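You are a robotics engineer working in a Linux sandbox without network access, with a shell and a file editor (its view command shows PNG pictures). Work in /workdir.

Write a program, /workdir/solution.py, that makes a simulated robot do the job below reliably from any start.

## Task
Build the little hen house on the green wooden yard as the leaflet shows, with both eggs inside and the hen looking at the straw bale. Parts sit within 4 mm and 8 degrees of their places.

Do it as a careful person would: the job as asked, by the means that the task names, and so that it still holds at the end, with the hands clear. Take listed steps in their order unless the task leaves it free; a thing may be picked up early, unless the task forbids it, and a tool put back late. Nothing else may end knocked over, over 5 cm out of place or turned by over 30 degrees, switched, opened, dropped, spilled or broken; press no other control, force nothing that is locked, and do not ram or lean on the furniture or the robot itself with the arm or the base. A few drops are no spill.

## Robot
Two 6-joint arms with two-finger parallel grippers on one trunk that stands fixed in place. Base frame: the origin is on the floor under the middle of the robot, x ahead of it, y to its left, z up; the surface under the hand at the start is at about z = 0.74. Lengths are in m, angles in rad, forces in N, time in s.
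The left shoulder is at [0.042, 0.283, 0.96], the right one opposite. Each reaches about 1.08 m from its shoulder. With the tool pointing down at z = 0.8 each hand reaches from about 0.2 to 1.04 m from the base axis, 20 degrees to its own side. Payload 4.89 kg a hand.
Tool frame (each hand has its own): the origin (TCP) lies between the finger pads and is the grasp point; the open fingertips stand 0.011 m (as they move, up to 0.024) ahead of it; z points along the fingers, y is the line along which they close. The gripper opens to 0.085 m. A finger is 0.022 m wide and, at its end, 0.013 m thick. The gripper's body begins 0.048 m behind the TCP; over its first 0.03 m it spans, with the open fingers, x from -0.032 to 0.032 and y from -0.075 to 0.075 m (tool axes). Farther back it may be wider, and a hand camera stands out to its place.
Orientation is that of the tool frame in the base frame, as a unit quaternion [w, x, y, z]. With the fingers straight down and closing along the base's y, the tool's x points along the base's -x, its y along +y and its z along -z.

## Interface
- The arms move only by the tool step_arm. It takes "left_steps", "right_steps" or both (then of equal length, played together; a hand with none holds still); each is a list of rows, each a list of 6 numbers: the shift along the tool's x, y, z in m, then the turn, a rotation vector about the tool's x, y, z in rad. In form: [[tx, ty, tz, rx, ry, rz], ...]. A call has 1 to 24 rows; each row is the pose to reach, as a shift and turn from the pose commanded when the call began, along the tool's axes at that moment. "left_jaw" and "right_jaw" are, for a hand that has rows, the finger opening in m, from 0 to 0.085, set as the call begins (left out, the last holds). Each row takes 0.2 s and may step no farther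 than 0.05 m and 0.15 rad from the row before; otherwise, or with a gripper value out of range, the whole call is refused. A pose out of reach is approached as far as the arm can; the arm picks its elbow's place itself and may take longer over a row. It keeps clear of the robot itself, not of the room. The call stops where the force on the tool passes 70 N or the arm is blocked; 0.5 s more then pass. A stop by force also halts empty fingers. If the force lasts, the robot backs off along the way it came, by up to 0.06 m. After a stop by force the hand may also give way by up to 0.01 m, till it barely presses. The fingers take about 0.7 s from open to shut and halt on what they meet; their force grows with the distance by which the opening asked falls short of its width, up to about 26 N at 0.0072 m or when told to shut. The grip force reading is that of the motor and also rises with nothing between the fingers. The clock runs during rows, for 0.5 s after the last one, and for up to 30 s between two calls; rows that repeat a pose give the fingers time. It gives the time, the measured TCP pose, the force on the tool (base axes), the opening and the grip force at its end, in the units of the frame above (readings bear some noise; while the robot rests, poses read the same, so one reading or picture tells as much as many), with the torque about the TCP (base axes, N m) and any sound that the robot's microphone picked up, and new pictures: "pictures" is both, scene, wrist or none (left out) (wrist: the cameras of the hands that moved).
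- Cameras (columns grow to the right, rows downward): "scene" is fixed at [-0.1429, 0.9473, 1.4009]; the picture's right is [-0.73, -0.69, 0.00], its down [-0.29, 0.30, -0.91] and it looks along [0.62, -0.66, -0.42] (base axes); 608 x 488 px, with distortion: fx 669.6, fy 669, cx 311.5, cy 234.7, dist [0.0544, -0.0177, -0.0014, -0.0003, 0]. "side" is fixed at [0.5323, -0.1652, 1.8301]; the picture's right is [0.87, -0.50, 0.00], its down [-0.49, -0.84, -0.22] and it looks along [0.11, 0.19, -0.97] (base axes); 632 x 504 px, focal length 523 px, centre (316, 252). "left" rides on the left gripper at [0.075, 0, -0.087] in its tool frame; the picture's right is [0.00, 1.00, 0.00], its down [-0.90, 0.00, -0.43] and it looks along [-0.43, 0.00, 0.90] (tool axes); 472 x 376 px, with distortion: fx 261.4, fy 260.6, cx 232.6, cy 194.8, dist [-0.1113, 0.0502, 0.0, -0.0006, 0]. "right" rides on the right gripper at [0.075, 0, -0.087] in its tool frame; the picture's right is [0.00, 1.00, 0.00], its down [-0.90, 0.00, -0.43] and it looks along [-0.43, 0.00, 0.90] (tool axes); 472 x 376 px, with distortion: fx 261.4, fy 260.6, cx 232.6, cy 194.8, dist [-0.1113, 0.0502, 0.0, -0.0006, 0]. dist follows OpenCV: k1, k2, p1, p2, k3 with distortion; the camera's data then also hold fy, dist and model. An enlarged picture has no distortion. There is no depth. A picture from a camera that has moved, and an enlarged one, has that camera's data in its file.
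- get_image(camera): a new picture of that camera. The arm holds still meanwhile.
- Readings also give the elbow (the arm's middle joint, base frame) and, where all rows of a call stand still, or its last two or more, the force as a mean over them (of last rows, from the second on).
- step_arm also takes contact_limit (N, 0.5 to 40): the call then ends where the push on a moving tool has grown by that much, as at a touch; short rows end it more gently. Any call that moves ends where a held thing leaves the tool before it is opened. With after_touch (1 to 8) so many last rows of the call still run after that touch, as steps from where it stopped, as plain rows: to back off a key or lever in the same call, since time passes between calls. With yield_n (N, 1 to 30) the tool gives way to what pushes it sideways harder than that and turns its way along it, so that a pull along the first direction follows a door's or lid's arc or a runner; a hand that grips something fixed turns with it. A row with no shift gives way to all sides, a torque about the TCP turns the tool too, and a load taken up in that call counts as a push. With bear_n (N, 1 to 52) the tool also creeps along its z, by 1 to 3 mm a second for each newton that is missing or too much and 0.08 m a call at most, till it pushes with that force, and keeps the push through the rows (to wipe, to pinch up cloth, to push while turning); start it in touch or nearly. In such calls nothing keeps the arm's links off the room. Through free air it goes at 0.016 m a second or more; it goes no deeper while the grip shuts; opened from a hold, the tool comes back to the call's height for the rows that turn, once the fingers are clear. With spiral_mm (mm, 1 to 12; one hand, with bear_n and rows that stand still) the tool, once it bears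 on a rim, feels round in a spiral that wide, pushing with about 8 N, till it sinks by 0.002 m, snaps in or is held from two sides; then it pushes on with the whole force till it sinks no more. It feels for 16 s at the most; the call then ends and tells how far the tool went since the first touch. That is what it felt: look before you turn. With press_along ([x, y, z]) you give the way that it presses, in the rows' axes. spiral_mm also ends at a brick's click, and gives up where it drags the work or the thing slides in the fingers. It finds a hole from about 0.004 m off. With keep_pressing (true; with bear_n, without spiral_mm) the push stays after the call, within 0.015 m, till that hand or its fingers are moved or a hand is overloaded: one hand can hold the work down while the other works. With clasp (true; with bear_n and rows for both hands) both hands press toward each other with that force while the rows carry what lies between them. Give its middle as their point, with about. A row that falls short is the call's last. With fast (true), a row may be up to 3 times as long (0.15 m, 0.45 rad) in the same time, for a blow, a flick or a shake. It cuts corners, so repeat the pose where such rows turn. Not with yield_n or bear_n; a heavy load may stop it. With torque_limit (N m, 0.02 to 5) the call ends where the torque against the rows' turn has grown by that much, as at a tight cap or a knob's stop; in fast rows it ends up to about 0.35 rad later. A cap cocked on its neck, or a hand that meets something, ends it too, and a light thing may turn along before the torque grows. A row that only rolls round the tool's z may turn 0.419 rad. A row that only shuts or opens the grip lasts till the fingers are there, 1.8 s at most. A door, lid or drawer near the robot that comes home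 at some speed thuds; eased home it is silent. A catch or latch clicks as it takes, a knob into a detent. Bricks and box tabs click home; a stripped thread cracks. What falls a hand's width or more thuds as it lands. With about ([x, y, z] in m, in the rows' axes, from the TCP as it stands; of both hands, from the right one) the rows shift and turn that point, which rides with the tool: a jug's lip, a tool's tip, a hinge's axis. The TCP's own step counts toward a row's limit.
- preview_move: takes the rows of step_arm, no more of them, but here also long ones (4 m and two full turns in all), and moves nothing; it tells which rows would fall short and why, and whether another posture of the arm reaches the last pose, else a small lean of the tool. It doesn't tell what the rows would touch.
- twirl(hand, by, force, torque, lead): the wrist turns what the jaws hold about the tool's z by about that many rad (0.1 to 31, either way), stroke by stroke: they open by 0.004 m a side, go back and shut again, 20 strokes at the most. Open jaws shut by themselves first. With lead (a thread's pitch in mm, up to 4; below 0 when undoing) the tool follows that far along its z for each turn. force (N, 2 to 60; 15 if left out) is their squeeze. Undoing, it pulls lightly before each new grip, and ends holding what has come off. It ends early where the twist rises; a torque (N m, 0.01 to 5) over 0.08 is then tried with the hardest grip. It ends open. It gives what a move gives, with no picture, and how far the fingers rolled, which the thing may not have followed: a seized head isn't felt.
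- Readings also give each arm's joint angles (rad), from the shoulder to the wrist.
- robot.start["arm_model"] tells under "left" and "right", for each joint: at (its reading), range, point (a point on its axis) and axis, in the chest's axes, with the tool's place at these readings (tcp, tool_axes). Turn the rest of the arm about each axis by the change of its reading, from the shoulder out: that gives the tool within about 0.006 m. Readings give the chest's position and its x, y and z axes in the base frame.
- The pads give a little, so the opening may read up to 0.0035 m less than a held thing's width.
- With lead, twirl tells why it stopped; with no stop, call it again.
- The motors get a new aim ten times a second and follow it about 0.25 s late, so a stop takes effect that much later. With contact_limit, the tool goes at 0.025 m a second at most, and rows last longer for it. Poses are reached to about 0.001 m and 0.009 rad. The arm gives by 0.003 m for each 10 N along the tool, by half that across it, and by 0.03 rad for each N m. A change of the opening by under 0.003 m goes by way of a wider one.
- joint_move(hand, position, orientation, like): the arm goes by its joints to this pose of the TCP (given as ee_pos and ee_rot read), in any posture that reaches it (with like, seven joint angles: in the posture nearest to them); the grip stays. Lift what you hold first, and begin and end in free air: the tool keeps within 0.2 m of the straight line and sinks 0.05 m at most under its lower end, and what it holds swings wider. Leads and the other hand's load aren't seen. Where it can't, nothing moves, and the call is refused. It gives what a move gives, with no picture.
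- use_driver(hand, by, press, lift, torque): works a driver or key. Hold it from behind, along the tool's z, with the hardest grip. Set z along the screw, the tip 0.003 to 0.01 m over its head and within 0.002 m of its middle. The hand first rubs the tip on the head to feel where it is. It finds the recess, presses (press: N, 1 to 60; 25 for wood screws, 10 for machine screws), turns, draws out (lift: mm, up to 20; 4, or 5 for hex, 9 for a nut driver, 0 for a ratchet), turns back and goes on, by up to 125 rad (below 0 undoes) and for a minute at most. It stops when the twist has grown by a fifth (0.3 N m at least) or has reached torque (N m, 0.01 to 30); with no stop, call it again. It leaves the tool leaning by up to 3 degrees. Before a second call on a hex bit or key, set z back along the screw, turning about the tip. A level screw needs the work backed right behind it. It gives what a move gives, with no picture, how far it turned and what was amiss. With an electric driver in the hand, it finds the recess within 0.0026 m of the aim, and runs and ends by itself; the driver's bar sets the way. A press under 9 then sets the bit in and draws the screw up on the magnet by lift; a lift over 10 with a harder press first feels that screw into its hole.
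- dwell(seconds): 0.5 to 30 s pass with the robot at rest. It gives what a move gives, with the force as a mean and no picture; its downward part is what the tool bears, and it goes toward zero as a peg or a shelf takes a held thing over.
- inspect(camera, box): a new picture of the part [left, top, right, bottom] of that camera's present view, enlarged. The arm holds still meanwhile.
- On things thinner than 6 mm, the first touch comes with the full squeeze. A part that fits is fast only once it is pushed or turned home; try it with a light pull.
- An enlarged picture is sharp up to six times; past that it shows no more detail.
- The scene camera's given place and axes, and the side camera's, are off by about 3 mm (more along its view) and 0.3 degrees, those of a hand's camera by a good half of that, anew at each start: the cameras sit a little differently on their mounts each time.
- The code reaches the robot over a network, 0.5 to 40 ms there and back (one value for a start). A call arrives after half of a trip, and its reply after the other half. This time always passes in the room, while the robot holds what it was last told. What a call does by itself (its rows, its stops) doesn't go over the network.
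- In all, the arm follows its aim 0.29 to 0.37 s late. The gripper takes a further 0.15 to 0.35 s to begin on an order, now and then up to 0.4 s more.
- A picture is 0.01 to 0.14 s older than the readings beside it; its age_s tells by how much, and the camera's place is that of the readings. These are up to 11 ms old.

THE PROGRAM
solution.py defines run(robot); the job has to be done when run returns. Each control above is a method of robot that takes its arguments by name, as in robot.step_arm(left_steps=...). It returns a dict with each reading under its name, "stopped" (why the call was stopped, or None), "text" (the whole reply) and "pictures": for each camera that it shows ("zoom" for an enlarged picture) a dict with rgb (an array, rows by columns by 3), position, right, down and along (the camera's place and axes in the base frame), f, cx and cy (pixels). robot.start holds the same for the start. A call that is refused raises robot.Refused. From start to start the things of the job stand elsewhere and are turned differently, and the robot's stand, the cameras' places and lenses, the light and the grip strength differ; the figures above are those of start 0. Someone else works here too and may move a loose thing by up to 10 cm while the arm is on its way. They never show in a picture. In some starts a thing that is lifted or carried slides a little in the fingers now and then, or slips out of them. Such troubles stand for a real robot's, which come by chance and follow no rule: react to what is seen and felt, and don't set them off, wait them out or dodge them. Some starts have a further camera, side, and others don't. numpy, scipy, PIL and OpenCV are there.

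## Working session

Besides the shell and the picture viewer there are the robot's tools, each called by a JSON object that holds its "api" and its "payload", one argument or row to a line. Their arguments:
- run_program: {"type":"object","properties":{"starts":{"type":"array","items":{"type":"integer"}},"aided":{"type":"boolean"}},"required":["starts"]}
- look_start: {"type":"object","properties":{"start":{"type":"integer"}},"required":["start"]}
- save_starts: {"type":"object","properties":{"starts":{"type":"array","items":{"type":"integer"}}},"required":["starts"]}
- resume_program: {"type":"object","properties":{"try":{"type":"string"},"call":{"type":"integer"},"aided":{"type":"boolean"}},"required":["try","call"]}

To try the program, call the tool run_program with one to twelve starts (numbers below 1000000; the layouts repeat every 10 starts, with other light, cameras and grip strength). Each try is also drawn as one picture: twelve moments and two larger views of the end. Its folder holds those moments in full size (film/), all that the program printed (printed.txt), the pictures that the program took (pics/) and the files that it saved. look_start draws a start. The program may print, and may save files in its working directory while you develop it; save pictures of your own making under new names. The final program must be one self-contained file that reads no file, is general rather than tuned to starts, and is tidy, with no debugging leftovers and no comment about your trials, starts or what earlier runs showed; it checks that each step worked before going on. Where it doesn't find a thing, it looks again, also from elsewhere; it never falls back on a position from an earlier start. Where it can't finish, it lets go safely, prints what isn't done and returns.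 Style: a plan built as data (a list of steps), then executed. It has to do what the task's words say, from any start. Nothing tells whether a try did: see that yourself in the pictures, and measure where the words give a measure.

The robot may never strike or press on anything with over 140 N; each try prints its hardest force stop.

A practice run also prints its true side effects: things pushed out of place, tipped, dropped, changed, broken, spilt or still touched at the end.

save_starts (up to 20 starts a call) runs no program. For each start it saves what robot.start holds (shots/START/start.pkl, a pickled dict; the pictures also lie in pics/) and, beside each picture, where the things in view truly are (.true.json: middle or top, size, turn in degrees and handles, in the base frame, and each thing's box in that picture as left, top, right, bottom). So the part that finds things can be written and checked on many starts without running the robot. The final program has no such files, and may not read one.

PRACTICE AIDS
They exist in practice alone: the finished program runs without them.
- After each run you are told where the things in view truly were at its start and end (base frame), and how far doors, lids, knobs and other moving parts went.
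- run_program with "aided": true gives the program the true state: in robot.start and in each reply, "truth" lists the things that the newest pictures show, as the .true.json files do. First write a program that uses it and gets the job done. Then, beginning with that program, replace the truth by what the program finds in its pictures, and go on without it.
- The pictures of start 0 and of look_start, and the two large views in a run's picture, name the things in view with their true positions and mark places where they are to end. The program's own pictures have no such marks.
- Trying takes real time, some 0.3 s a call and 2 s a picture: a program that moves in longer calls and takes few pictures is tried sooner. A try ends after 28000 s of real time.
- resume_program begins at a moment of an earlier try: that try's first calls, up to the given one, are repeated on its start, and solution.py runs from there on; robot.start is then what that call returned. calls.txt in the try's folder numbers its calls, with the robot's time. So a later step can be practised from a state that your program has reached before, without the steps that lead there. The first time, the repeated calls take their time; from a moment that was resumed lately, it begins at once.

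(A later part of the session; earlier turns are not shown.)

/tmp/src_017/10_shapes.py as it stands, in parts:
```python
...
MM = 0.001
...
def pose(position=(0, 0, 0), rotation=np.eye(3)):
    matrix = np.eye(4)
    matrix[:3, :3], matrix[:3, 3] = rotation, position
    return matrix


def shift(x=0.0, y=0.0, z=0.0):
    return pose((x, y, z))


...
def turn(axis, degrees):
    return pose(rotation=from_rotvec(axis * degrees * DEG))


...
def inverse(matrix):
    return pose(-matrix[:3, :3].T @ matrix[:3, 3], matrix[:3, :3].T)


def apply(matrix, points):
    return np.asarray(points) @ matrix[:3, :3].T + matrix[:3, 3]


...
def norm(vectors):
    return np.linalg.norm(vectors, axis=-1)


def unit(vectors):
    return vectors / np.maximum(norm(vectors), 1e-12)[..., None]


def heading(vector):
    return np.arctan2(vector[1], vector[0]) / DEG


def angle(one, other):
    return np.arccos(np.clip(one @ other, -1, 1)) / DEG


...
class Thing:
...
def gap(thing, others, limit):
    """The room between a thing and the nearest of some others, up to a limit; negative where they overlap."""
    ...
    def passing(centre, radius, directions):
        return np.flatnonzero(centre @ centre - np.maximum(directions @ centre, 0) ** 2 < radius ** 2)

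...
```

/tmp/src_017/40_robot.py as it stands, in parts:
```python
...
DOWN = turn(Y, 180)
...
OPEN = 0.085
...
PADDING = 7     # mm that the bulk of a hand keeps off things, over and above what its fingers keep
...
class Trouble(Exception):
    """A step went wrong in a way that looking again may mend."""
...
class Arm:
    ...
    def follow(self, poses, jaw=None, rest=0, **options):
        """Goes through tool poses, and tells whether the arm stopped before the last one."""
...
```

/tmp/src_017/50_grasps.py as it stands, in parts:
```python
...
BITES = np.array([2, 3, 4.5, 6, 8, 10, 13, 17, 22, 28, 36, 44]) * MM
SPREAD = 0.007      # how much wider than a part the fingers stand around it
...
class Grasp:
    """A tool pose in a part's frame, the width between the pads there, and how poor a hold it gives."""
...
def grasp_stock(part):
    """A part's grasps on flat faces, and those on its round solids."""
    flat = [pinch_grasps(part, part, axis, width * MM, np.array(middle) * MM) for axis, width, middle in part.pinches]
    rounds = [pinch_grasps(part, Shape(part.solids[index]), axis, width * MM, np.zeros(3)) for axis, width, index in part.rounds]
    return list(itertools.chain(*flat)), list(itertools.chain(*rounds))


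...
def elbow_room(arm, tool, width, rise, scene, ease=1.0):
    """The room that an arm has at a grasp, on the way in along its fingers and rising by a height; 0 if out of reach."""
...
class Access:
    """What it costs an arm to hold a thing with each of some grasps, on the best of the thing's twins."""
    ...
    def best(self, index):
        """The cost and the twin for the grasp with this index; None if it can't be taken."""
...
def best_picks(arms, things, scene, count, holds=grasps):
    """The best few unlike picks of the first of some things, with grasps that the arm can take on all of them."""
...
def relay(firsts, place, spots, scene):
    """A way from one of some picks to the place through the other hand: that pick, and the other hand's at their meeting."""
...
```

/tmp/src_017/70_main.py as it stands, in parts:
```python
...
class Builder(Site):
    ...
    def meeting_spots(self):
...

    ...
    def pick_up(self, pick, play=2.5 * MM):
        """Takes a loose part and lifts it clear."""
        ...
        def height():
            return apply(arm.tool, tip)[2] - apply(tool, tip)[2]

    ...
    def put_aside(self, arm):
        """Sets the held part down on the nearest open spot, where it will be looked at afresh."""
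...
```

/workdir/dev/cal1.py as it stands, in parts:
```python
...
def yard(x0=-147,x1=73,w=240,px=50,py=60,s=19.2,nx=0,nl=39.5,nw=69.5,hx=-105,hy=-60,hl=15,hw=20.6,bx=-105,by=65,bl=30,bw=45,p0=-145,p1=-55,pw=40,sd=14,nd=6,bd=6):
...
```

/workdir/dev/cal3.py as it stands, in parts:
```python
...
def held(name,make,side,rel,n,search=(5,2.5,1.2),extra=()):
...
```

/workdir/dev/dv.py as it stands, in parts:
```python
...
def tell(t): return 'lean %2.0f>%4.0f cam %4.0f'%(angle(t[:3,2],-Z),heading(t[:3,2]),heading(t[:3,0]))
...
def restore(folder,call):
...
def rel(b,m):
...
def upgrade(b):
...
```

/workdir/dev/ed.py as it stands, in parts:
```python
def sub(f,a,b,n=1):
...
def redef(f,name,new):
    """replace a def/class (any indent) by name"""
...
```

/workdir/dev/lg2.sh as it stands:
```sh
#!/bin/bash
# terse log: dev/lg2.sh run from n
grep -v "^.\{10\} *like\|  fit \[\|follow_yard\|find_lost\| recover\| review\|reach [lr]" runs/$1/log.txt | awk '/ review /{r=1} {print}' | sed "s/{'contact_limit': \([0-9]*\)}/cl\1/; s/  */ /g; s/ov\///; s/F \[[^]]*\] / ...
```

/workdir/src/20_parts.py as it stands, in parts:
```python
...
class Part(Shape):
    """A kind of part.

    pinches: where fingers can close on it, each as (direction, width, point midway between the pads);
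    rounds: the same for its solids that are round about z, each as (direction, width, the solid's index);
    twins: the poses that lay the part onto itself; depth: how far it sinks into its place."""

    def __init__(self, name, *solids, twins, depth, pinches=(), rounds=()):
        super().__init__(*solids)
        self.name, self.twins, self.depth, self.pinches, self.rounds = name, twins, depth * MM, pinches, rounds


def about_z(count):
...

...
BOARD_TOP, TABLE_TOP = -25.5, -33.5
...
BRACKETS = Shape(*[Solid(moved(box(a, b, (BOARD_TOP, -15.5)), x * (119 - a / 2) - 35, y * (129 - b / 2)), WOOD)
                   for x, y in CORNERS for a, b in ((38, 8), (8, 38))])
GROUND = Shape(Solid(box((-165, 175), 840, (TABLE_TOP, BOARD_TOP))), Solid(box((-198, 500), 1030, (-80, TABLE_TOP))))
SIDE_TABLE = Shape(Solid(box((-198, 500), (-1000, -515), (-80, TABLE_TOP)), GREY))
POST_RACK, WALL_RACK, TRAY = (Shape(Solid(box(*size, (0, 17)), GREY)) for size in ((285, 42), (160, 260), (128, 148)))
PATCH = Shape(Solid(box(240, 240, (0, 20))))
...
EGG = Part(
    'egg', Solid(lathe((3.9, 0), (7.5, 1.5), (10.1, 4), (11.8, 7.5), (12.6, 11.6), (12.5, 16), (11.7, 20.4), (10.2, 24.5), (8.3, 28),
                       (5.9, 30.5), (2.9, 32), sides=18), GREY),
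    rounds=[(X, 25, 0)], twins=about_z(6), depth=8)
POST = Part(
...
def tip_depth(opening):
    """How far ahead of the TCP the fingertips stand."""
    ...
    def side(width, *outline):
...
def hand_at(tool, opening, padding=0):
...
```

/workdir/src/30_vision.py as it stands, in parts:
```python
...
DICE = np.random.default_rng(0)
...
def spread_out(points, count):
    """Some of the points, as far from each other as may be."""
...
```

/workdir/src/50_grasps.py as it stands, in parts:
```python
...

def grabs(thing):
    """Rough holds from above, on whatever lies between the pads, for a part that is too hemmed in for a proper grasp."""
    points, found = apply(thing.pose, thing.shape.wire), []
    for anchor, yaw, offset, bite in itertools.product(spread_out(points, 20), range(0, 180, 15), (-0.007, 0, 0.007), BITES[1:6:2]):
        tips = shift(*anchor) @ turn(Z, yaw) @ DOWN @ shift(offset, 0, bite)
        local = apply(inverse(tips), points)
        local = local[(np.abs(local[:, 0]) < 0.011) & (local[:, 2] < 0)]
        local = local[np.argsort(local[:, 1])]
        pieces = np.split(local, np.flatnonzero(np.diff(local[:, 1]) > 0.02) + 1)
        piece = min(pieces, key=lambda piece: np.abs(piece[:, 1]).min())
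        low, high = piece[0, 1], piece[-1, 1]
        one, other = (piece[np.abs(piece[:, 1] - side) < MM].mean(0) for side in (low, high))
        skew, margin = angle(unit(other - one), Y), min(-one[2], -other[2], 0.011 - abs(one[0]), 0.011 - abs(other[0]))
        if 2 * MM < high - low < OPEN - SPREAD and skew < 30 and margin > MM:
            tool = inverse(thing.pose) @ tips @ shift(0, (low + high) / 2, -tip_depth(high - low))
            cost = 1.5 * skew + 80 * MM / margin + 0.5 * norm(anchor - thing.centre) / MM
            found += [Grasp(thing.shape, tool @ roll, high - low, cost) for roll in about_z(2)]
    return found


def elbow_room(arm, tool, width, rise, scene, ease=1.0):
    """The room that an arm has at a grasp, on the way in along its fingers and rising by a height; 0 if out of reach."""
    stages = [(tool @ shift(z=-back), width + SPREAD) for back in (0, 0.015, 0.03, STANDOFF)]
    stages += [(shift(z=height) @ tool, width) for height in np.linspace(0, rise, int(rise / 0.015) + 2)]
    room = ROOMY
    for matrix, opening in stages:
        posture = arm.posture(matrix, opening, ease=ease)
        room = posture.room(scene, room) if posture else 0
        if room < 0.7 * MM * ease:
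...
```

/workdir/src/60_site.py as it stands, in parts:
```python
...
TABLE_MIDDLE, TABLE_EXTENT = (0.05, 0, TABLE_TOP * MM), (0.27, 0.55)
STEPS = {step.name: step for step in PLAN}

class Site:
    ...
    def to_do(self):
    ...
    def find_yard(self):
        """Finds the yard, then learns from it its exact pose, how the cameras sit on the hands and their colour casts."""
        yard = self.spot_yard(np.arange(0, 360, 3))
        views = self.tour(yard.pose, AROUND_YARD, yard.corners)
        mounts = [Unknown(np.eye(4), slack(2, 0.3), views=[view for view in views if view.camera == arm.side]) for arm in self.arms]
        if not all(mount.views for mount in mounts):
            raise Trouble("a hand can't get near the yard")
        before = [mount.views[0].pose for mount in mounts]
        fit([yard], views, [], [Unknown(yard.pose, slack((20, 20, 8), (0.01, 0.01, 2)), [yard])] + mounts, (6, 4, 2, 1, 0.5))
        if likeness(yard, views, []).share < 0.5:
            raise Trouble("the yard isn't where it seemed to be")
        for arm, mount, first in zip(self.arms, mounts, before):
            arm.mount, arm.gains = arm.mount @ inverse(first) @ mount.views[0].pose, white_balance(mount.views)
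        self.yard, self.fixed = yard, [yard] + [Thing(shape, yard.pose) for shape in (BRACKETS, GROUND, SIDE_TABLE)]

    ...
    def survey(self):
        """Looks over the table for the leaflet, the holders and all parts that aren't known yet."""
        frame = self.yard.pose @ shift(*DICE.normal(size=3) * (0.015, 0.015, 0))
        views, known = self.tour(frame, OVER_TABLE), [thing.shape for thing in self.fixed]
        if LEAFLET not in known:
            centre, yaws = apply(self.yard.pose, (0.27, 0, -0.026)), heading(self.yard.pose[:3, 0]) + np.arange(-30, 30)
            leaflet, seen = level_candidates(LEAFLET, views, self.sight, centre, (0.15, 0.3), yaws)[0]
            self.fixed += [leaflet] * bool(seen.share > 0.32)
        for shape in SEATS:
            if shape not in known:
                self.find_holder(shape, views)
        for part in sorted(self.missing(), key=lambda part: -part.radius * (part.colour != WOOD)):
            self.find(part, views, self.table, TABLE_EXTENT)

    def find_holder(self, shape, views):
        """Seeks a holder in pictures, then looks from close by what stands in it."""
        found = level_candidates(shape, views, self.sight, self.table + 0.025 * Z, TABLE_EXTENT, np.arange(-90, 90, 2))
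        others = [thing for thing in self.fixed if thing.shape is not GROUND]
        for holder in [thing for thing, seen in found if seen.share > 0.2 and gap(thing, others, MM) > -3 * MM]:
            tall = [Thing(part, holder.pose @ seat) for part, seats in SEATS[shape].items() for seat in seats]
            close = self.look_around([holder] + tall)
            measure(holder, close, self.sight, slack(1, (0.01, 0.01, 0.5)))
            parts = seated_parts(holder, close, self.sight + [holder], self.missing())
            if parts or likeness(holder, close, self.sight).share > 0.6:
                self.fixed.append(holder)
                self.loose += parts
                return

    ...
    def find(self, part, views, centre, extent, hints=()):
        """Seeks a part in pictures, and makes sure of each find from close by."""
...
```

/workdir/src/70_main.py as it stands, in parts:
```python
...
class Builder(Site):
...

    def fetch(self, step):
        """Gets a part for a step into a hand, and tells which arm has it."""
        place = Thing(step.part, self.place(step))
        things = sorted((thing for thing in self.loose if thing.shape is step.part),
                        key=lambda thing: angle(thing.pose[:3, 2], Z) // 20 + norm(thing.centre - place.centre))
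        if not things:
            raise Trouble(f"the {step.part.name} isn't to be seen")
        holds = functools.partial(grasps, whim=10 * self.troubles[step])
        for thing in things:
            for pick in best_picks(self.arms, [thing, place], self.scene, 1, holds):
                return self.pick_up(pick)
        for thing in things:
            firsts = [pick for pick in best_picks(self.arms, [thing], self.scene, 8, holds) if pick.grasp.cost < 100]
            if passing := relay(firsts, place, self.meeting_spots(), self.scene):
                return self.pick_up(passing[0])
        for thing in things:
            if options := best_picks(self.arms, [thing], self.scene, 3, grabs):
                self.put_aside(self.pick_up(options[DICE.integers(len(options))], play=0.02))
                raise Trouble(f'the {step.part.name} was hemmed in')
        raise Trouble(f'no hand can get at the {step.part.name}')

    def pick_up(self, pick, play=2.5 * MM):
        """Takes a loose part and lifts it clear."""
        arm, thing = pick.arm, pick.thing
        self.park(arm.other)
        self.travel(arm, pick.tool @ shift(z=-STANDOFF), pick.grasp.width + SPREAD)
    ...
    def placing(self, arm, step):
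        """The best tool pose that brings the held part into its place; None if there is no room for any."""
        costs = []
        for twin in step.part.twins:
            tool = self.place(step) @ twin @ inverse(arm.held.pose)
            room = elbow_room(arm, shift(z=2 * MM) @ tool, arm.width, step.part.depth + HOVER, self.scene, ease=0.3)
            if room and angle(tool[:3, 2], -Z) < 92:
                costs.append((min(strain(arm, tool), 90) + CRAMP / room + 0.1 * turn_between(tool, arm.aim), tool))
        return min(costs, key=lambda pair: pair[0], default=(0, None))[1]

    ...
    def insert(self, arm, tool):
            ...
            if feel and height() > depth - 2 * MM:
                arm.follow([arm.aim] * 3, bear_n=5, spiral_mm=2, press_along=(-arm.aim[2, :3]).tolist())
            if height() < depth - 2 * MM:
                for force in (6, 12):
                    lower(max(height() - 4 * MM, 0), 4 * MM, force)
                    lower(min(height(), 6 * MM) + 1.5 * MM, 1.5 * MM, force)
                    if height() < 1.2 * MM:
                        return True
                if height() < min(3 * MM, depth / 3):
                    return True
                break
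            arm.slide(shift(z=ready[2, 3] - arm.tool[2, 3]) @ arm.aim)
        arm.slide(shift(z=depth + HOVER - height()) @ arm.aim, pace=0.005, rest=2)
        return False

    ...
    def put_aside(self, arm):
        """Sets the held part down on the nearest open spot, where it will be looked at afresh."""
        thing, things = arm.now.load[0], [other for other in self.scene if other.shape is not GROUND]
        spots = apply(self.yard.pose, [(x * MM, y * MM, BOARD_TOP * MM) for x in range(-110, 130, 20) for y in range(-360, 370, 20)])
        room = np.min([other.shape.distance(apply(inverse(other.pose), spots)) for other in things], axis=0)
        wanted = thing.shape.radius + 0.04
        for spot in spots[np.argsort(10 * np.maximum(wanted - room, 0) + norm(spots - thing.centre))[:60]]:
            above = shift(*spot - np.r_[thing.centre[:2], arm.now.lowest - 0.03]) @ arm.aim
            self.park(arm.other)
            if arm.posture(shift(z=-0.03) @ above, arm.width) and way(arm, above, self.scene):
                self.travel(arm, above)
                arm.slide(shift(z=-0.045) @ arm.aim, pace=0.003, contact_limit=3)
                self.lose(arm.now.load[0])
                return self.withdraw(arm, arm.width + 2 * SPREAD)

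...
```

View /workdir/v/m.png

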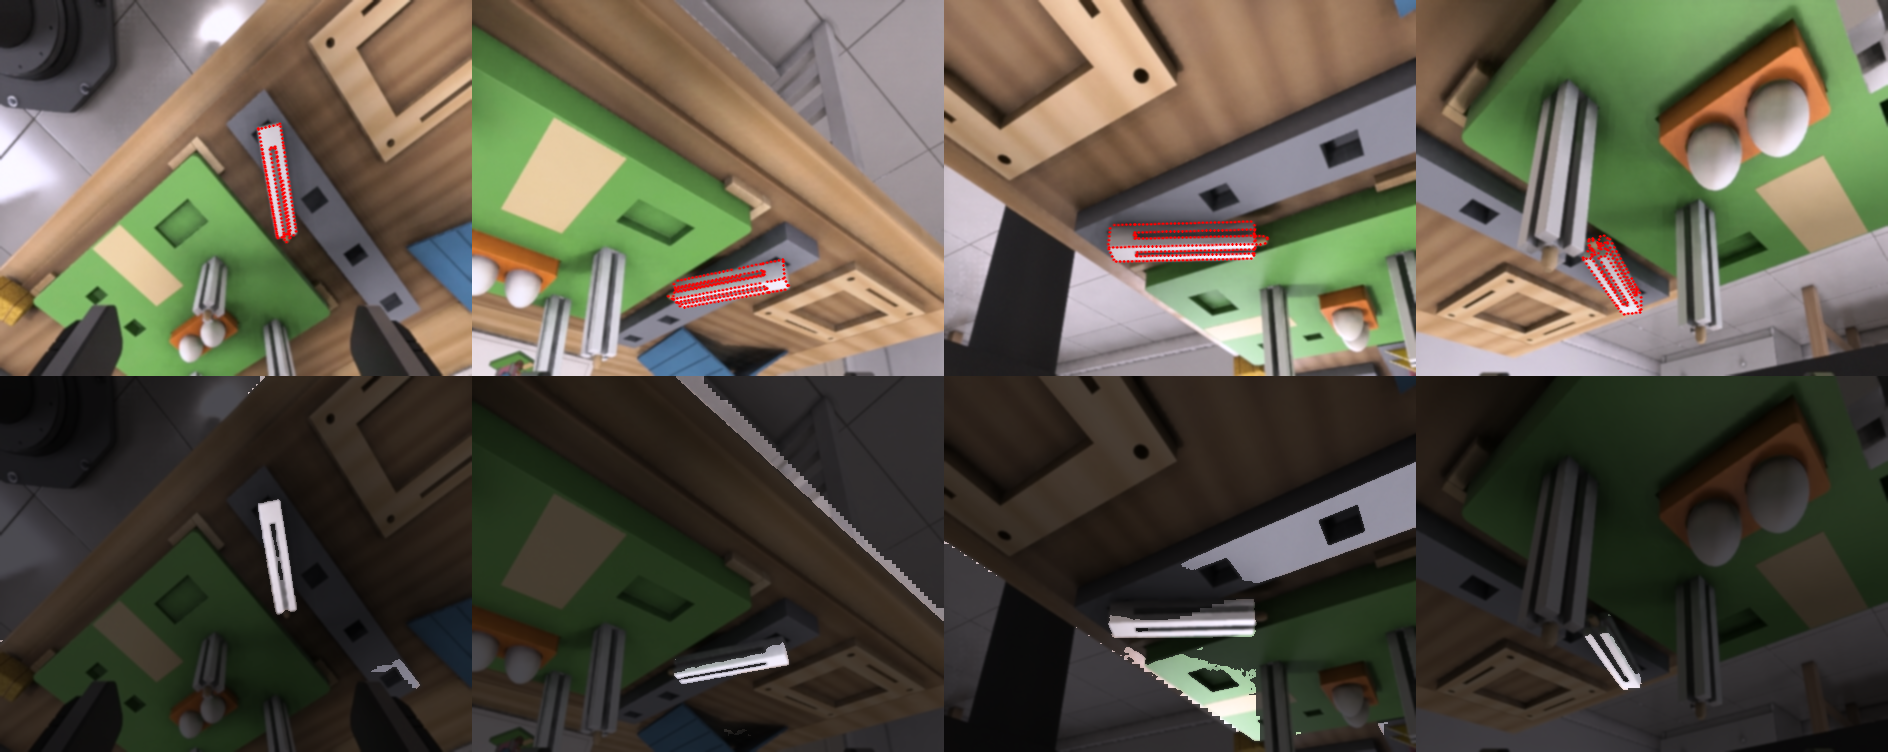

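```bash
cd /workdir && cat > /tmp/p.py <<'E'
exec(open('/workdir/dev/ed.py').read())
sub('20',"(-80, TABLE_TOP)","(-62, TABLE_TOP)",0)
# side table
sub('60',"""            self.find(part, views, self.table, TABLE_EXTENT)
""","""            if not self.find(part, views, self.table, TABLE_EXTENT):
                self.find(part, views, apply(self.yard.pose, SIDE_MIDDLE), SIDE_EXTENT)
""")
sub('60',"STEPS = {step","SIDE_MIDDLE, SIDE_EXTENT = (0.05, -0.65, TABLE_TOP * MM), (0.27, 0.14)\nSTEPS = {step")
# egg slack
sub('20',"twins: the poses that lay the part onto itself; depth: how far it sinks into its place.","twins: the poses that lay the part onto itself; depth: how far it sinks into its place;\n    drop: how far short of that it may be let go, where the fingers can't follow.")
sub('20',"twins, depth, pinches=(), rounds=()):","twins, depth, drop=0, pinches=(), rounds=()):")
sub('20',"self.name, self.twins, self.depth, self.pinches, self.rounds = name, twins, depth * MM, pinches, rounds","self.name, self.twins, self.pinches, self.rounds = name, twins, pinches, rounds\n        self.depth, self.drop = depth * MM, drop * MM")
sub('20',"twins=about_z(6), depth=8)","twins=about_z(6), depth=8, drop=5)")
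redef('70','fetch','''
    def fetch(self, step):
        """Gets a part for a step into a hand, and tells which arm has it. One that is hemmed in is moved into the open first."""
        place = Thing(step.part, self.place(step))
        things = sorted((thing for thing in self.loose if thing.shape is step.part),
                        key=lambda thing: angle(thing.pose[:3, 2], Z) // 20 + norm(thing.centre - place.centre))
        if not things:
            raise Trouble(f"the {step.part.name} isn't to be seen")
        holds, rough = (functools.partial(whimsical, kind, 10 * self.troubles[step]) for kind in (grasps, grabs))
        for thing, drop in itertools.product(things, sorted({0, step.part.drop})):
            for pick in best_picks(self.arms, [thing, Thing(step.part, shift(z=drop) @ place.pose)], self.scene, 1, holds):
                return self.pick_up(pick)
        for thing in things:
            firsts = [pick for pick in best_picks(self.arms, [thing], self.scene, 8, holds) if pick.grasp.cost < 100]
            if passing := relay(firsts, place, self.meeting_spots(), self.scene):
                return self.pick_up(passing[0])
        for thing in things:
            firsts = best_picks(self.arms, [thing], self.scene, 8, rough)
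            if thing.shape in self.cleared and (passing := relay(firsts, place, self.meeting_spots(), self.scene)):
                return self.pick_up(passing[0], play=0.01)
            if firsts:
                self.put_aside(self.pick_up(firsts[0], play=0.02))
                raise Trouble(f'the {step.part.name} was hemmed in')
        raise Trouble(f'no hand can get at the {step.part.name}')
''')
sub('70',"thing.shape in self.cleared and","self.lies_open(thing) and")
sub('70',"    def fetch(self, step):","""    def lies_open(self, thing):
        return gap(thing, [other for other in self.scene if other is not thing and other.shape not in TABLES], 0.03) > 0.02

    def fetch(self, step):""")
sub('20',"POST_RACK, WALL_RACK, TRAY = ","TABLES = (GROUND, SIDE_TABLE)\nPOST_RACK, WALL_RACK, TRAY = ")
sub('60',"for shape in (BRACKETS, GROUND, SIDE_TABLE)]","for shape in (BRACKETS, *TABLES)]")
sub('60',"if thing.shape is not GROUND]","if thing.shape not in TABLES]")
sub('70',"if other.shape is not GROUND]","if other.shape not in TABLES]")
redef('50','grasps','''
def grasps(thing):
    """The ways to hold a part; those on round solids are turned to close level, as the part lies."""
    flat, rounds = grasp_stock(thing.shape)
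    up = thing.pose[2, :3]
    level = turn(Z, heading(up) + 90 if abs(up[2]) < 0.95 else -heading(thing.pose[:3, 0]))
    return flat + [replace(grasp, tool=level @ grasp.tool) for grasp in rounds]
''')
redef('50','grabs','''
def grabs(thing):
    """Rough holds from above, on whatever lies between the pads, for a part that offers no proper grasp."""
    points, found = apply(thing.pose, thing.shape.wire), []
    yaws = heading(min(thing.pose[:3, :3].T, key=lambda axis: abs(axis[2]))) + np.arange(0, 180, 15)
    for anchor, yaw, offset, bite in itertools.product(spread_out(points, 20), yaws, (-0.007, 0, 0.007), BITES[1:6:2]):
        tips = shift(*anchor) @ turn(Z, yaw) @ DOWN @ shift(offset, 0, bite)
        local = apply(inverse(tips), points)
        local = local[(np.abs(local[:, 0]) < 0.011) & (local[:, 2] < 0)]
        local = local[np.argsort(local[:, 1])]
        pieces = np.split(local, np.flatnonzero(np.diff(local[:, 1]) > 0.02) + 1)
        piece = min(pieces, key=lambda piece: np.abs(piece[:, 1]).min())
        low, high = piece[0, 1], piece[-1, 1]
        contacts = [piece[np.abs(piece[:, 1] - side) < MM] for side in (low, high)]
        one, other = (contact.mean(0) for contact in contacts)
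        skew, margin = angle(unit(other - one), Y), min(-one[2], -other[2], 0.011 - abs(one[0]), 0.011 - abs(other[0]))
        if 2 * MM < high - low < OPEN - SPREAD and skew < 30 and margin > MM:
            tool = inverse(thing.pose) @ tips @ shift(0, (low + high) / 2, -tip_depth(high - low))
            rocking = 0.022 - max(np.ptp(contact[:, 0]) for contact in contacts)
            cost = 1.5 * skew + 80 * MM / margin + (0.5 * norm(anchor - thing.centre) + 1.5 * rocking) / MM
            found += [Grasp(thing.shape, tool @ roll, high - low, cost) for roll in about_z(2)]
    return found


def whimsical(holds, whim, thing):
    """The holds on a thing with their costs raised at random by up to a whim, so that a second try need not repeat the first."""
    return [replace(grasp, cost=grasp.cost + DICE.uniform(0, min(whim, 30))) for grasp in holds(thing)] if whim else holds(thing)
''')
sub('70',"room = elbow_room(arm, shift(z=2 * MM) @ tool,","room = elbow_room(arm, shift(z=2 * MM + step.part.drop) @ tool,")
sub('70',"if height() < min(3 * MM, depth / 3):","if height() < max(min(3 * MM, depth / 3), arm.held.shape.drop):")
E
python3 /tmp/p.py; cat > dev/t16.py <<'E'
exec(open('/workdir/dev/dv.py').read())
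cv2.setNumThreads(1)
b=upgrade(restore('/workdir/runs/'+sys.argv[1],int(sys.argv[2]))); step=b.to_do[0] if len(sys.argv)<5 else STEPS[sys.argv[4]]; what=sys.argv[3]
place=Thing(step.part,b.place(step)); high=Thing(step.part,shift(z=step.part.drop)@place.pose)
def show(p,t=None): return '%s cost %.0f(%.0f) w %.0f tip %s z %s y %s %s'%(p.arm.side[0],p.cost,p.grasp.cost,p.grasp.width/MM,(apply(p.grasp.tool,(0,0,tip_depth(p.grasp.width)))/MM).round(),p.grasp.tool[:3,2].round(2),p.grasp.tool[:3,1].round(2),tell(p.tool))
for thing in [t for t in b.loose if t.shape is step.part]:
    print(step.name,rel(b,thing.pose),'open',b.lies_open(thing)); t0=time.process_time()
    for k,tag,things,n,h in (('d','direct',[thing,place],1,grasps),('h','high',[thing,high],3,grasps),('p','pick',[thing],8,grasps),('g','grab',[thing],8,grabs),('l','place',[place],8,grasps)):
        if k not in what: continue
        ps=best_picks(b.arms,things,b.scene,n,h)
        for p in ps: print(' ',tag,show(p))
        if k in 'pg' and 'r' in what:
            r=relay(ps,place,b.meeting_spots(),b.scene); print('  relay',r and [show(p) for p in r])
        print('  cpu',time.process_time()-t0)
E
(python3 dev/t16.py 017_start78 1063 gr > /tmp/a.txt 2>&1 &  python3 dev/t16.py 017_start75 887 gr > /tmp/b.txt 2>&1; wait); cat /tmp/a.txt /tmp/b.txt; python3 dev/t16.py 017_start71 282 hgr;  ls runs/017_start76/state* | head -12 | tr '\n' ' '
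```

```text
front gable [-70.2 340.7 -23.8] tilt 90.3 yaw 178.9 open True
  grab l cost 111(69) w 59 tip [-2.  1. 21.] z [-0.01  1.    0.01] y [ 0.    0.01 -1.  ] lean  0>-166 cam  179
  grab l cost 112(74) w 66 tip [13.  1. 20.] z [-0.01  1.    0.01] y [ 0.5   0.01 -0.87] lean  0>-140 cam -151
  grab l cost 115(74) w 66 tip [13.  1. 20.] z [-0.01  1.    0.01] y [-0.5  -0.01  0.87] lean  0>-140 cam   29
  grab r cost 119(69) w 59 tip [-2.  1. 21.] z [-0.01  1.    0.01] y [ 0.    0.01 -1.  ] lean  0>-166 cam  179
  grab r cost 120(74) w 66 tip [13.  1. 20.] z [-0.01  1.    0.01] y [ 0.5   0.01 -0.87] lean  0>-140 cam -151
  grab r cost 122(69) w 59 tip [-2.  1. 21.] z [-0.01  1.    0.01] y [-0.   -0.01  1.  ] lean  0>-166 cam   -1
  grab l cost 132(98) w 36 tip [41.  1.  5.] z [-0.01  1.    0.01] y [-0.26  0.   -0.97] lean  0> -30 cam  164
  grab l cost 136(98) w 36 tip [41.  1.  5.] z [-0.01  1.    0.01] y [ 0.26 -0.    0.97] lean  0> -30 cam  -16
  relay ['l cost 132(98) w 36 tip [41.  1.  5.] z [-0.01  1.    0.01] y [-0.26  0.   -0.97] lean  0> -30 cam  164', 'r cost 35(12) w 4 tip [-0.  0.  5.] z [ 0.  0. -1.] y [0. 1. 0.] lean 43>  49 cam  -35']
  cpu 17.427947193999998
hen [ -80.5 -182.5  -18.9] tilt 90.1 yaw 125.2 open True
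  grab r cost 63(39) w 19 tip [-0.  3.  2.] z [-0.  1.  0.] y [1. 0. 0.] lean  0>-140 cam -145
  grab r cost 67(39) w 19 tip [-0.  3.  2.] z [-0.  1.  0.] y [-1. -0. -0.] lean  0>-140 cam   35
  grab r cost 70(46) w 58 tip [-4.  3. 41.] z [-0.  1.  0.] y [ 0.87  0.   -0.5 ] lean  0>  -4 cam -175
  grab r cost 75(54) w 52 tip [-1. -4. 49.] z [-0.  1.  0.] y [0.97 0.   0.26] lean  0>-127 cam -130
  grab r cost 76(51) w 58 tip [ 4.  3. 43.] z [-0.  1.  0.] y [0.97 0.   0.26] lean  0>-127 cam -130
  grab r cost 78(54) w 52 tip [-1. -4. 49.] z [-0.  1.  0.] y [-0.97 -0.   -0.26] lean  0>-127 cam   50
  grab r cost 79(51) w 58 tip [ 4.  3. 43.] z [-0.  1.  0.] y [-0.97 -0.   -0.26] lean  0>-127 cam   50
  grab r cost 79(56) w 53 tip [-3. -4. 55.] z [-0.  1.  0.] y [1. 0. 0.] lean  0>-140 cam -145
  relay None
  cpu 10.347255278
right egg [ -64.6 -187.8  -12.2] tilt 96.9 yaw -75.6 open True
  cpu 1.15042324
  grab r cost 65(42) w 25 tip [5. 3. 9.] z [0.86 0.49 0.12] y [-0.49  0.87 -0.  ] lean  0>  44 cam -153
  grab l cost 69(42) w 25 tip [5. 3. 9.] z [0.86 0.49 0.12] y [-0.49  0.87 -0.  ] lean  0>  44 cam -153
  grab r cost 70(30) w 25 tip [ 9.  5. 16.] z [0.86 0.49 0.12] y [-0.49  0.87 -0.  ] lean  0>  44 cam -153
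  grab l cost 71(42) w 25 tip [5. 3. 9.] z [0.86 0.49 0.12] y [ 0.49 -0.87  0.  ] lean  0>  44 cam   27
  grab r cost 72(49) w 26 tip [ 5.  3. 16.] z [0.86 0.49 0.12] y [-0.45  0.86 -0.26] lean  0>  45 cam -138
  grab r cost 73(37) w 33 tip [ 9.  5. 17.] z [0.86 0.49 0.12] y [-0.23  0.17  0.96] lean  0>  91 cam  132
  grab r cost 73(49) w 33 tip [ 2.  7. 15.] z [0.86 0.49 0.12] y [-0.23  0.17  0.96] lean  0>  91 cam  132
  grab r cost 74(37) w 33 tip [ 9.  5. 17.] z [0.86 0.49 0.12] y [ 0.23 -0.17 -0.96] lean  0>  91 cam  -48
  relay ['r cost 73(49) w 33 tip [ 2.  7. 15.] z [0.86 0.49 0.12] y [-0.23  0.17  0.96] lean  0>  91 cam  132', 'l cost 114(71) w 25 tip [-0. -8. 12.] z [ 0.    0.26 -0.97] y [-1.  0. -0.] lean 45> -81 cam   34']
  cpu 27.245566188
runs/017_start76/state_0109.pkl runs/017_start76/state_0160.pkl runs/017_start76/state_0207.pkl runs/017_start76/state_0243.pkl runs/017_start76/state_0290.pkl runs/017_start76/state_0338.pkl runs/017_start76/state_0385.pkl runs/017_start76/state_0434.pkl runs/017_start76/state_0483.pkl runs/017_start76/state_0533.pkl runs/017_start76/state_0569.pkl runs/017_start76/state_0601.pkl 
```

```bash
cd /workdir && cat > /tmp/t.py <<'E'
exec(open('/workdir/dev/dv.py').read())
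b=upgrade(restore('/workdir/runs/'+sys.argv[1],int(sys.argv[2]))); step=b.to_do[0]
thing=[t for t in b.loose if t.shape is EGG and angle(t.pose[:3,2],Z)>45][0]; print(rel(b,thing.pose),thing.pose[:3,2], (inverse(b.yard.pose)@np.r_[thing.centre,1])/MM)
high=Thing(EGG,shift(z=.005)@b.place(step)); gs=grasps(thing); print(len(gs))
arm=b.arms[1]; A=Access(arm,thing,gs,b.scene); B=Access(arm,high,gs,b.scene)
rows={}
for i,g in enumerate(gs):
    k=(round(angle(g.tool[:3,2],-Z)),round(float(np.sign((thing.pose@g.tool)[2,2]))))
    if k[0]>95 or k[1]>0: continue
    a=A.best(i) if np.isfinite(A.least[i]) else None; c=B.best(i) if np.isfinite(B.least[i]) else None
    r=rows.setdefault(k,[0,0,0,0,0,0,[]]); r[0]+=1; r[1]+=g.fits; r[2]+=np.isfinite(A.least[i]); r[3]+=bool(a); r[4]+=bool(c); r[5]+=bool(a and c)
    if a or c: r[6].append(('a' if a else '')+('c' if c else '')+str((apply(inverse(pose(EGG.centre,g.tool[:3,:3])),apply(g.tool,(0,0,tip_depth(g.width))))/MM).round()[[0,2]]))
for k in sorted(rows): print(k,rows[k][:6],' '.join(rows[k][6])[:300])
E
python3 /tmp/t.py 017_start71 282;  python3 /tmp/t.py 017_start76 290
```

```text
[ -64.6 -187.8  -12.2] tilt 96.9 yaw -75.6 [ 0.89  0.44 -0.12] [ -50.34 -180.76  -14.17 1000.  ]
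1660
(15, -1) [70, 70, np.int64(0), 0, 52, 0] c[-9.  0.] c[9. 0.] c[-9.  2.] c[9. 2.] c[-9.  3.] c[9. 3.] c[-9.  5.] c[9. 5.] c[-5.  0.] c[5. 0.] c[-5.  2.] c[5. 2.] c[-5.  3.] c[5. 3.] c[-5.  5.] c[5. 5.] c[-5.  7.] c[5. 7.] c[-1.  0.] c[1. 0.] c[-1.  2.] c[1. 2.] c[-1.  3.] c[1. 3.] c[-1.  5.] c[1. 5.] c[-1.  7.] c[1. 7.] c[3. 0.] c[-3.  0.] 
(30, -1) [70, 70, np.int64(0), 0, 40, 0] c[-9.  1.] c[9. 1.] c[-9.  2.] c[9. 2.] c[-5.  1.] c[5. 1.] c[-5.  2.] c[5. 2.] c[-5.  4.] c[5. 4.] c[-1.  1.] c[1. 1.] c[-1.  2.] c[1. 2.] c[-1.  4.] c[1. 4.] c[-1.  6.] c[1. 6.] c[3. 1.] c[-3.  1.] c[3. 2.] c[-3.  2.] c[3. 4.] c[-3.  4.] c[3. 6.] c[-3.  6.] c[3. 8.] c[-3.  8.] c[7. 1.] c[-7.  1.] 
(45, -1) [68, 68, np.int64(0), 0, 36, 0] c[-6. -0.] c[ 6. -0.] c[-2. -0.] c[ 2. -0.] c[-2.  1.] c[2. 1.] c[-2.  2.] c[2. 2.] c[-2.  4.] c[2. 4.] c[ 2. -0.] c[-2. -0.] c[2. 1.] c[-2.  1.] c[2. 2.] c[-2.  2.] c[2. 4.] c[-2.  4.] c[2. 6.] c[-2.  6.] c[2. 8.] c[-2.  8.] c[ 6. -0.] c[-6. -0.] c[6. 1.] c[-6.  1.] c[6. 2.] c[-6.  2.] c[6. 4.] c[-
(60, -1) [70, 70, np.int64(13), 0, 15, 0] c[-2. -0.] c[-2.  1.] c[ 2. -0.] c[2. 1.] c[2. 2.] c[2. 4.] c[2. 6.] c[2. 8.] c[ 6. -0.] c[6. 1.] c[6. 2.] c[6. 4.] c[6. 6.] c[6. 8.] c[ 6. 11.]
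(75, -1) [70, 70, np.int64(70), 28, 0, 0] a[10. -1.] a[10. -0.] a[10.  1.] a[10.  3.] a[10.  5.] a[10.  7.] a[10. 10.] a[ 6. -1.] a[ 6. -0.] a[6. 1.] a[6. 3.] a[6. 5.] a[6. 7.] a[ 2. -1.] a[ 2. -0.] a[2. 1.] a[2. 3.] a[2. 5.] a[2. 7.] a[-2. -1.] a[-2. -0.] a[-2.  1.] a[-2.  3.] a[-2.  5.] a[-6. -1.] a[-6. -0.] a[-6.  1.] a[-6.  3.]
(90, -1) [60, 60, np.int64(60), 28, 0, 0] a[10. -1.] a[10.  1.] a[10.  2.] a[10.  4.] a[10.  6.] a[10.  9.] a[ 6. -1.] a[6. 1.] a[6. 2.] a[6. 4.] a[6. 6.] a[6. 9.] a[ 2. -1.] a[2. 1.] a[2. 2.] a[2. 4.] a[2. 6.] a[2. 9.] a[-2. -1.] a[-2.  1.] a[-2.  2.] a[-2.  4.] a[-2.  6.] a[-6. -1.] a[-6.  1.] a[-6.  2.] a[-6.  4.] a[-6.  6.]
[ -57.9 -161.5  -11.9] tilt 97.2 yaw 60.0 [ 0.83 -0.55 -0.12] [ -44.67 -170.26  -13.88 1000.  ]
1660
(15, -1) [70, 70, np.int64(70), 0, 54, 0] c[-9.  0.] c[9. 0.] c[-9.  2.] c[9. 2.] c[-9.  3.] c[9. 3.] c[-9.  5.] c[9. 5.] c[-9.  7.] c[9. 7.] c[-5.  0.] c[5. 0.] c[-5.  2.] c[5. 2.] c[-5.  3.] c[5. 3.] c[-5.  5.] c[5. 5.] c[-5.  7.] c[5. 7.] c[-1.  0.] c[1. 0.] c[-1.  2.] c[1. 2.] c[-1.  3.] c[1. 3.] c[-1.  5.] c[1. 5.] c[-1.  7.] c[1. 7.] 
(30, -1) [70, 70, np.int64(70), 0, 38, 0] c[-9.  1.] c[9. 1.] c[-9.  2.] c[9. 2.] c[-5.  1.] c[5. 1.] c[-5.  2.] c[5. 2.] c[-5.  4.] c[5. 4.] c[-1.  1.] c[1. 1.] c[-1.  2.] c[1. 2.] c[-1.  4.] c[1. 4.] c[-1.  6.] c[1. 6.] c[3. 1.] c[-3.  1.] c[3. 2.] c[-3.  2.] c[3. 4.] c[-3.  4.] c[3. 6.] c[-3.  6.] c[3. 8.] c[-3.  8.] c[7. 1.] c[-7.  1.] 
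(45, -1) [68, 68, np.int64(68), 0, 34, 0] c[-6. -0.] c[ 6. -0.] c[-2. -0.] c[ 2. -0.] c[-2.  1.] c[2. 1.] c[-2.  2.] c[2. 2.] c[-2.  4.] c[2. 4.] c[ 2. -0.] c[-2. -0.] c[2. 1.] c[-2.  1.] c[2. 2.] c[-2.  2.] c[2. 4.] c[-2.  4.] c[2. 6.] c[-2.  6.] c[2. 8.] c[-2.  8.] c[ 6. -0.] c[-6. -0.] c[6. 1.] c[-6.  1.] c[6. 2.] c[-6.  2.] c[6. 4.] c[-
(60, -1) [70, 70, np.int64(70), 7, 15, 0] a[10. -0.] a[10.  1.] a[10.  2.] a[10.  4.] a[10.  6.] a[10.  8.] a[10. 11.] c[-2. -0.] c[-2.  1.] c[ 2. -0.] c[2. 1.] c[2. 2.] c[2. 4.] c[2. 6.] c[2. 8.] c[ 6. -0.] c[6. 1.] c[6. 2.] c[6. 4.] c[6. 6.] c[6. 8.] c[ 6. 11.]
(75, -1) [70, 70, np.int64(70), 29, 0, 0] a[10. -1.] a[10. -0.] a[10.  1.] a[10.  3.] a[10.  5.] a[10.  7.] a[10. 10.] a[ 6. -1.] a[ 6. -0.] a[6. 1.] a[6. 3.] a[6. 5.] a[6. 7.] a[ 2. -1.] a[ 2. -0.] a[2. 1.] a[2. 3.] a[2. 5.] a[2. 7.] a[-2. -1.] a[-2. -0.] a[-2.  1.] a[-2.  3.] a[-2.  5.] a[-6. -1.] a[-6. -0.] a[-6.  1.] a[-6.  3.] a[-6.  5
(90, -1) [60, 60, np.int64(60), 56, 0, 0] a[-10.  -1.] a[10. -1.] a[-10.   1.] a[10.  1.] a[-10.   2.] a[10.  2.] a[-10.   4.] a[10.  4.] a[-10.   6.] a[10.  6.] a[-10.   9.] a[10.  9.] a[-6. -1.] a[ 6. -1.] a[-6.  1.] a[6. 1.] a[-6.  2.] a[6. 2.] a[-6.  4.] a[6. 4.] a[-6.  6.] a[6. 6.] a[-6.  9.] a[6. 9.] a[-2. -1.] a[ 2. -1.] a[-2.  1.] a
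```

```bash
cd /workdir && for s in 71 76; do echo == $s; W=130 dev/lg2.sh 017_start$s "DEV DROP egg" 150 | grep  "DEV\|measure egg\|pick_up\|cl3\|find ->" | head -32; done
```

```text
== 71
 498/ 163 DEV DROP egg [ -46.4 -291.1 47.7] tilt 0.7 yaw 0.8
 589/ 189 find -> True
 619/ 194 pick_up right cost 99(44) w 25 tip [-0. -0. 11.] lean 0>-149 cam -90
 632/ 195 measure egg share 0.82 w 29 [-117.1 -289.8 -14.7] tilt 0.5 yaw -0.3 043_egg
 647/ 195 pick_up -> width 25.3
 660/ 197 measure egg share 0.56 w 29 [-2.2 14.6 33.8] tilt 1.3 yaw 2.3 044_egg
 665/ 197 move r cl3 tip [ 1.3 14.7 15.5] tilt 0.1 yaw 0.2 w 24.6 
 676/ 197 move r cl3 tip [-1.5 14. 9.5] tilt 0.1 yaw 0.2 w 24.6 
 682/ 198 measure egg share 0.67 w 38 [-0.1 15. 6. ] tilt 0.9 yaw 0.6 046_egg
 682/ 205 pick_up right cost 62(30) w 32 tip [ 7. 6. 18.] lean 0>79 cam 90
 705/ 206 measure egg share 0.56 w 13 [ -66.4 -141.1 -10.5] tilt 100.6 yaw -84.1 047_egg
 714/ 206 pick_up -> width 31.3
 721/ 206 move r cl3 tip [ -65.7 -186.1 -11.5] tilt 100.6 yaw -84.1 w 31.8 CONTACT
 802/ 229 find -> True
 828/ 233 measure egg share 0.72 w 69 [-0.1 14.8 6. ] tilt 0.7 yaw 1.1 053_egg
 828/ 262 pick_up right cost 51(28) w 25 tip [6. 3. 7.] lean 0>43 cam -150
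 869/ 262 measure egg share 0.84 w 38 [ -65.3 -188.2 -11.5] tilt 95.9 yaw -73.9 055_egg
 881/ 263 pick_up -> width 24.4
 886/ 263 move r cl3 tip [ -82.3 -208.6 -12.1] tilt 96.2 yaw -74.5 w 24.4 CONTACT
 970/ 286 find -> True
 995/ 289 measure egg share 0.72 w 72 [-0.2 14.8 5.9] tilt 1.1 yaw 1.7 061_egg
 995/ 316 pick_up right cost 54(27) w 32 tip [ 8. 1. 17.] lean 0>86 cam 120
1035/ 317 measure egg share 0.48 w 11 [ -80.9 -209.4 -12.2] tilt 97.5 yaw -75.1 063_egg
1046/ 317 pick_up -> width 32.5
1051/ 317 move r cl3 tip [ -84.3 -206.5 -12.8] tilt 97.1 yaw -74.6 w 32.5 CONTACT
1138/ 340 find -> True
1164/ 343 measure egg share 0.74 w 78 [-0.5 14.8 6. ] tilt 1.0 yaw 2.3 069_egg
1164/ 374 pick_up right cost 46(18) w 33 tip [ 8. 3. 17.] lean 0>98 cam 105
1205/ 374 measure egg share 0.51 w 17 [ -85.3 -206.2 -11.4] tilt 96.8 yaw -101.7 071_egg
1217/ 375 pick_up -> width 32.4
1222/ 375 move r cl3 tip [ -83.7 -208.9 -11.2] tilt 96.9 yaw -102.5 w 32.4 CONTACT
1312/ 400 find -> True
== 76
 498/ 162 DEV DROP egg [ -43.9 -289.9 99.3] tilt 0.5 yaw 0.3
 588/ 187 find -> True
 618/ 194 pick_up right cost 97(47) w 25 tip [-0. -0. 11.] lean 1>142 cam -90
 632/ 194 measure egg share 0.85 w 29 [-116.3 -290.1 -14.5] tilt 0.4 yaw -0.2 041_egg
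 643/ 194 pick_up -> width 25.2
 657/ 196 measure egg share 0.59 w 31 [-2.3 15.4 33.8] tilt 2.5 yaw 3.8 042_egg
 663/ 197 move r cl3 tip [-0.1 16.2 16.1] tilt 0.2 yaw 0.2 w 25.2 
 674/ 197 move r cl3 tip [ 0.1 15.5 10.2] tilt 0.2 yaw 0.2 w 25.2 
 680/ 197 measure egg share 0.68 w 43 [ 0.3 15.3 5.9] tilt 0.7 yaw 0.7 044_egg
 680/ 243 pick_up right cost 41(17) w 33 tip [ 9. 2. 17.] lean 0>72 cam -105
 721/ 244 measure egg share 0.72 w 30 [-126.7 -184.2 -11.4] tilt 99.3 yaw 158.2 045_egg
 730/ 244 pick_up -> width 32.6
 742/ 244 move r cl3 tip [ -63.7 -173.4 -11.6] tilt 99.0 yaw 158.6 w 32.6 CONTACT
 824/ 266 find -> True
 854/ 269 measure egg share 0.76 w 78 [-0. 15.4 5.9] tilt 0.2 yaw -0.6 051_egg
 854/ 320 pick_up right cost 45(17) w 25 tip [ 5. -9. 16.] lean 0>165 cam 150
 895/ 321 measure egg share 0.84 w 39 [ -58.1 -160.9 -11.2] tilt 95.9 yaw 58.1 053_egg
 904/ 321 pick_up -> width 24.7
 910/ 321 move r cl3 tip [ -63.1 -170.6 -11.2] tilt 95.8 yaw 58.1 w 24.7 CONTACT
 996/ 344 find -> True
1028/ 347 measure egg share 0.72 w 62 [ 0.2 15.2 5.8] tilt 0.1 yaw -0.8 059_egg
1028/ 393 pick_up right cost 47(27) w 32 tip [ 3. -7. 15.] lean 0>14 cam -135
1069/ 394 measure egg share 0.78 w 39 [ -67.1 -178.5 -10.5] tilt 99.9 yaw 80.3 061_egg
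1078/ 394 pick_up -> width 32.9
1084/ 394 move r cl3 tip [ -63.2 -172.7 -9.6] tilt 99.6 yaw 80.1 w 32.1 CONTACT
1169/ 420 find -> True
1202/ 424 measure egg share 0.76 w 75 [ 0. 15.5 6. ] tilt 0.8 yaw -1.1 067_egg
1202/ 484 pick_up right cost 49(21) w 25 tip [10. -1. 12.] lean 0>162 cam 150
1243/ 485 measure egg share 0.87 w 49 [ -63.8 -170.4 -10.8] tilt 96.5 yaw 104.9 069_egg
1252/ 485 pick_up -> width 24.8
1258/ 485 move r cl3 tip [ -63.2 -170.3 -11. ] tilt 96.5 yaw 105.2 w 24.8 CONTACT
1346/ 511 find -> True
```

```bash
cd /workdir && cat > /tmp/t.py <<'E'
exec(open('/workdir/dev/dv.py').read())
cv2.setNumThreads(1)
b=upgrade(restore('/workdir/runs/'+sys.argv[1],int(sys.argv[2]))); step=b.to_do[0]
place=Thing(step.part,b.place(step))
def show(p,t=None): return '%s cost %.0f(%.0f) w %.0f tip %s z %s %s'%(p.arm.side[0],p.cost,p.grasp.cost,p.grasp.width/MM,(apply(p.grasp.tool,(0,0,tip_depth(p.grasp.width)))/MM).round(),p.grasp.tool[:3,2].round(2),tell(p.tool))
thing=[t for t in b.loose if t.shape is step.part][0]; t0=time.process_time()
for arm in b.arms:
    firsts=best_picks([arm],[thing],b.scene,4,grabs); print(time.process_time()-t0)
    seconds=best_picks([arm.other],[place],b.scene,300); print(len(seconds),time.process_time()-t0)
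    for first in firsts:
        ok=[]
        for k,second in enumerate(seconds):
          for twin in place.shape.twins:
            holds = [(pick.arm, turned @ pick.grasp.tool, pick.grasp.width) for pick, turned in ((first, first.twin), (second, twin))]
            giving, taking = ([hand_at(tool @ shift(z=-back), width + spread, padding) for back, spread in ((0, 0), (0, SPREAD), (0.02, SPREAD), (0.04, SPREAD))] for (_, tool, width), padding in zip(holds, (0, PADDING)))
            if all(gap(hand, giving, 4 * MM) > 3 * MM for hand in taking): ok.append((k,second))
          if ok: break
        print(show(first),'->',[(k,show(s)) for k,s in ok[:1]],'%.0f'%(time.process_time()-t0))
E
(python3 /tmp/t.py 017_start78 1063 > /tmp/a.txt 2>&1 &  python3 /tmp/t.py 017_start75 887 > /tmp/b.txt 2>&1; wait); cat /tmp/a.txt /tmp/b.txt
```

```text
7.807400351000001
300 28.817845078
l cost 111(69) w 59 tip [-2.  1. 21.] z [-0.01  1.    0.01] lean  0>-166 cam  179 -> [(138, 'r cost 69(30) w 4 tip [11.  0. 12.] z [-0.71  0.   -0.71] lean 45>  90 cam  -90')] 30
l cost 112(74) w 66 tip [13.  1. 20.] z [-0.01  1.    0.01] lean  0>-140 cam -151 -> [(85, 'r cost 63(21) w 4 tip [ 4.  0. 27.] z [ 0.87  0.   -0.5 ] lean 60>  90 cam  -90')] 31
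l cost 115(74) w 66 tip [13.  1. 20.] z [-0.01  1.    0.01] lean  0>-140 cam   29 -> [(85, 'r cost 63(21) w 4 tip [ 4.  0. 27.] z [ 0.87  0.   -0.5 ] lean 60>  90 cam  -90')] 31
l cost 132(98) w 36 tip [41.  1.  5.] z [-0.01  1.    0.01] lean  0> -30 cam  164 -> [(0, 'r cost 35(12) w 4 tip [-0.  0.  5.] z [ 0.  0. -1.] lean  0> 150 cam  -90')] 32
34.417975432
300 48.791823374
r cost 119(69) w 59 tip [-2.  1. 21.] z [-0.01  1.    0.01] lean  0>-166 cam  179 -> [(133, 'l cost 71(30) w 4 tip [11.  0. 12.] z [-0.71  0.   -0.71] lean 45> -90 cam   90')] 50
r cost 120(74) w 66 tip [13.  1. 20.] z [-0.01  1.    0.01] lean  0>-140 cam -151 -> [(82, 'l cost 65(21) w 4 tip [ 4.  0. 27.] z [ 0.87  0.   -0.5 ] lean 60> -90 cam   90')] 51
r cost 122(69) w 59 tip [-2.  1. 21.] z [-0.01  1.    0.01] lean  0>-166 cam   -1 -> [(133, 'l cost 71(30) w 4 tip [11.  0. 12.] z [-0.71  0.   -0.71] lean 45> -90 cam   90')] 52
r cost 143(98) w 36 tip [41.  1.  5.] z [-0.01  1.    0.01] lean  0> -30 cam  164 -> [(0, 'l cost 37(12) w 4 tip [-0.  0.  5.] z [ 0.  0. -1.] lean  0> 150 cam   90')] 52
3.143832688
31 18.392782365
l cost 94(63) w 68 tip [18.  3. 34.] z [-0.  1.  0.] lean  0> -62 cam  125 -> [(0, 'r cost 87(34) w 14 tip [-10.   0.  33.] z [ 0.87  0.   -0.5 ] lean 60>  90 cam   90')] 19
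l cost 96(66) w 16 tip [15. -3. 62.] z [-0.  1.  0.] lean  0>-140 cam -145 -> [(14, 'r cost 116(76) w 14 tip [-22.   0.  51.] z [ 0.71  0.   -0.71] lean 45>  90 cam  -90')] 19
l cost 97(66) w 16 tip [15. -3. 62.] z [-0.  1.  0.] lean  0>-140 cam   35 -> [(14, 'r cost 116(76) w 14 tip [-22.   0.  51.] z [ 0.71  0.   -0.71] lean 45>  90 cam  -90')] 19
l cost 98(63) w 68 tip [18.  3. 34.] z [-0.  1.  0.] lean  0> -62 cam  -55 -> [(0, 'r cost 87(34) w 14 tip [-10.   0.  33.] z [ 0.87  0.   -0.5 ] lean 60>  90 cam   90')] 19
21.63660465
0 25.17397403
r cost 63(39) w 19 tip [-0.  3.  2.] z [-0.  1.  0.] lean  0>-140 cam -145 -> [] 25
r cost 67(39) w 19 tip [-0.  3.  2.] z [-0.  1.  0.] lean  0>-140 cam   35 -> [] 25
r cost 70(46) w 58 tip [-4.  3. 41.] z [-0.  1.  0.] lean  0>  -4 cam -175 -> [] 25
r cost 76(51) w 58 tip [ 4.  3. 43.] z [-0.  1.  0.] lean  0>-127 cam -130 -> [] 25
```

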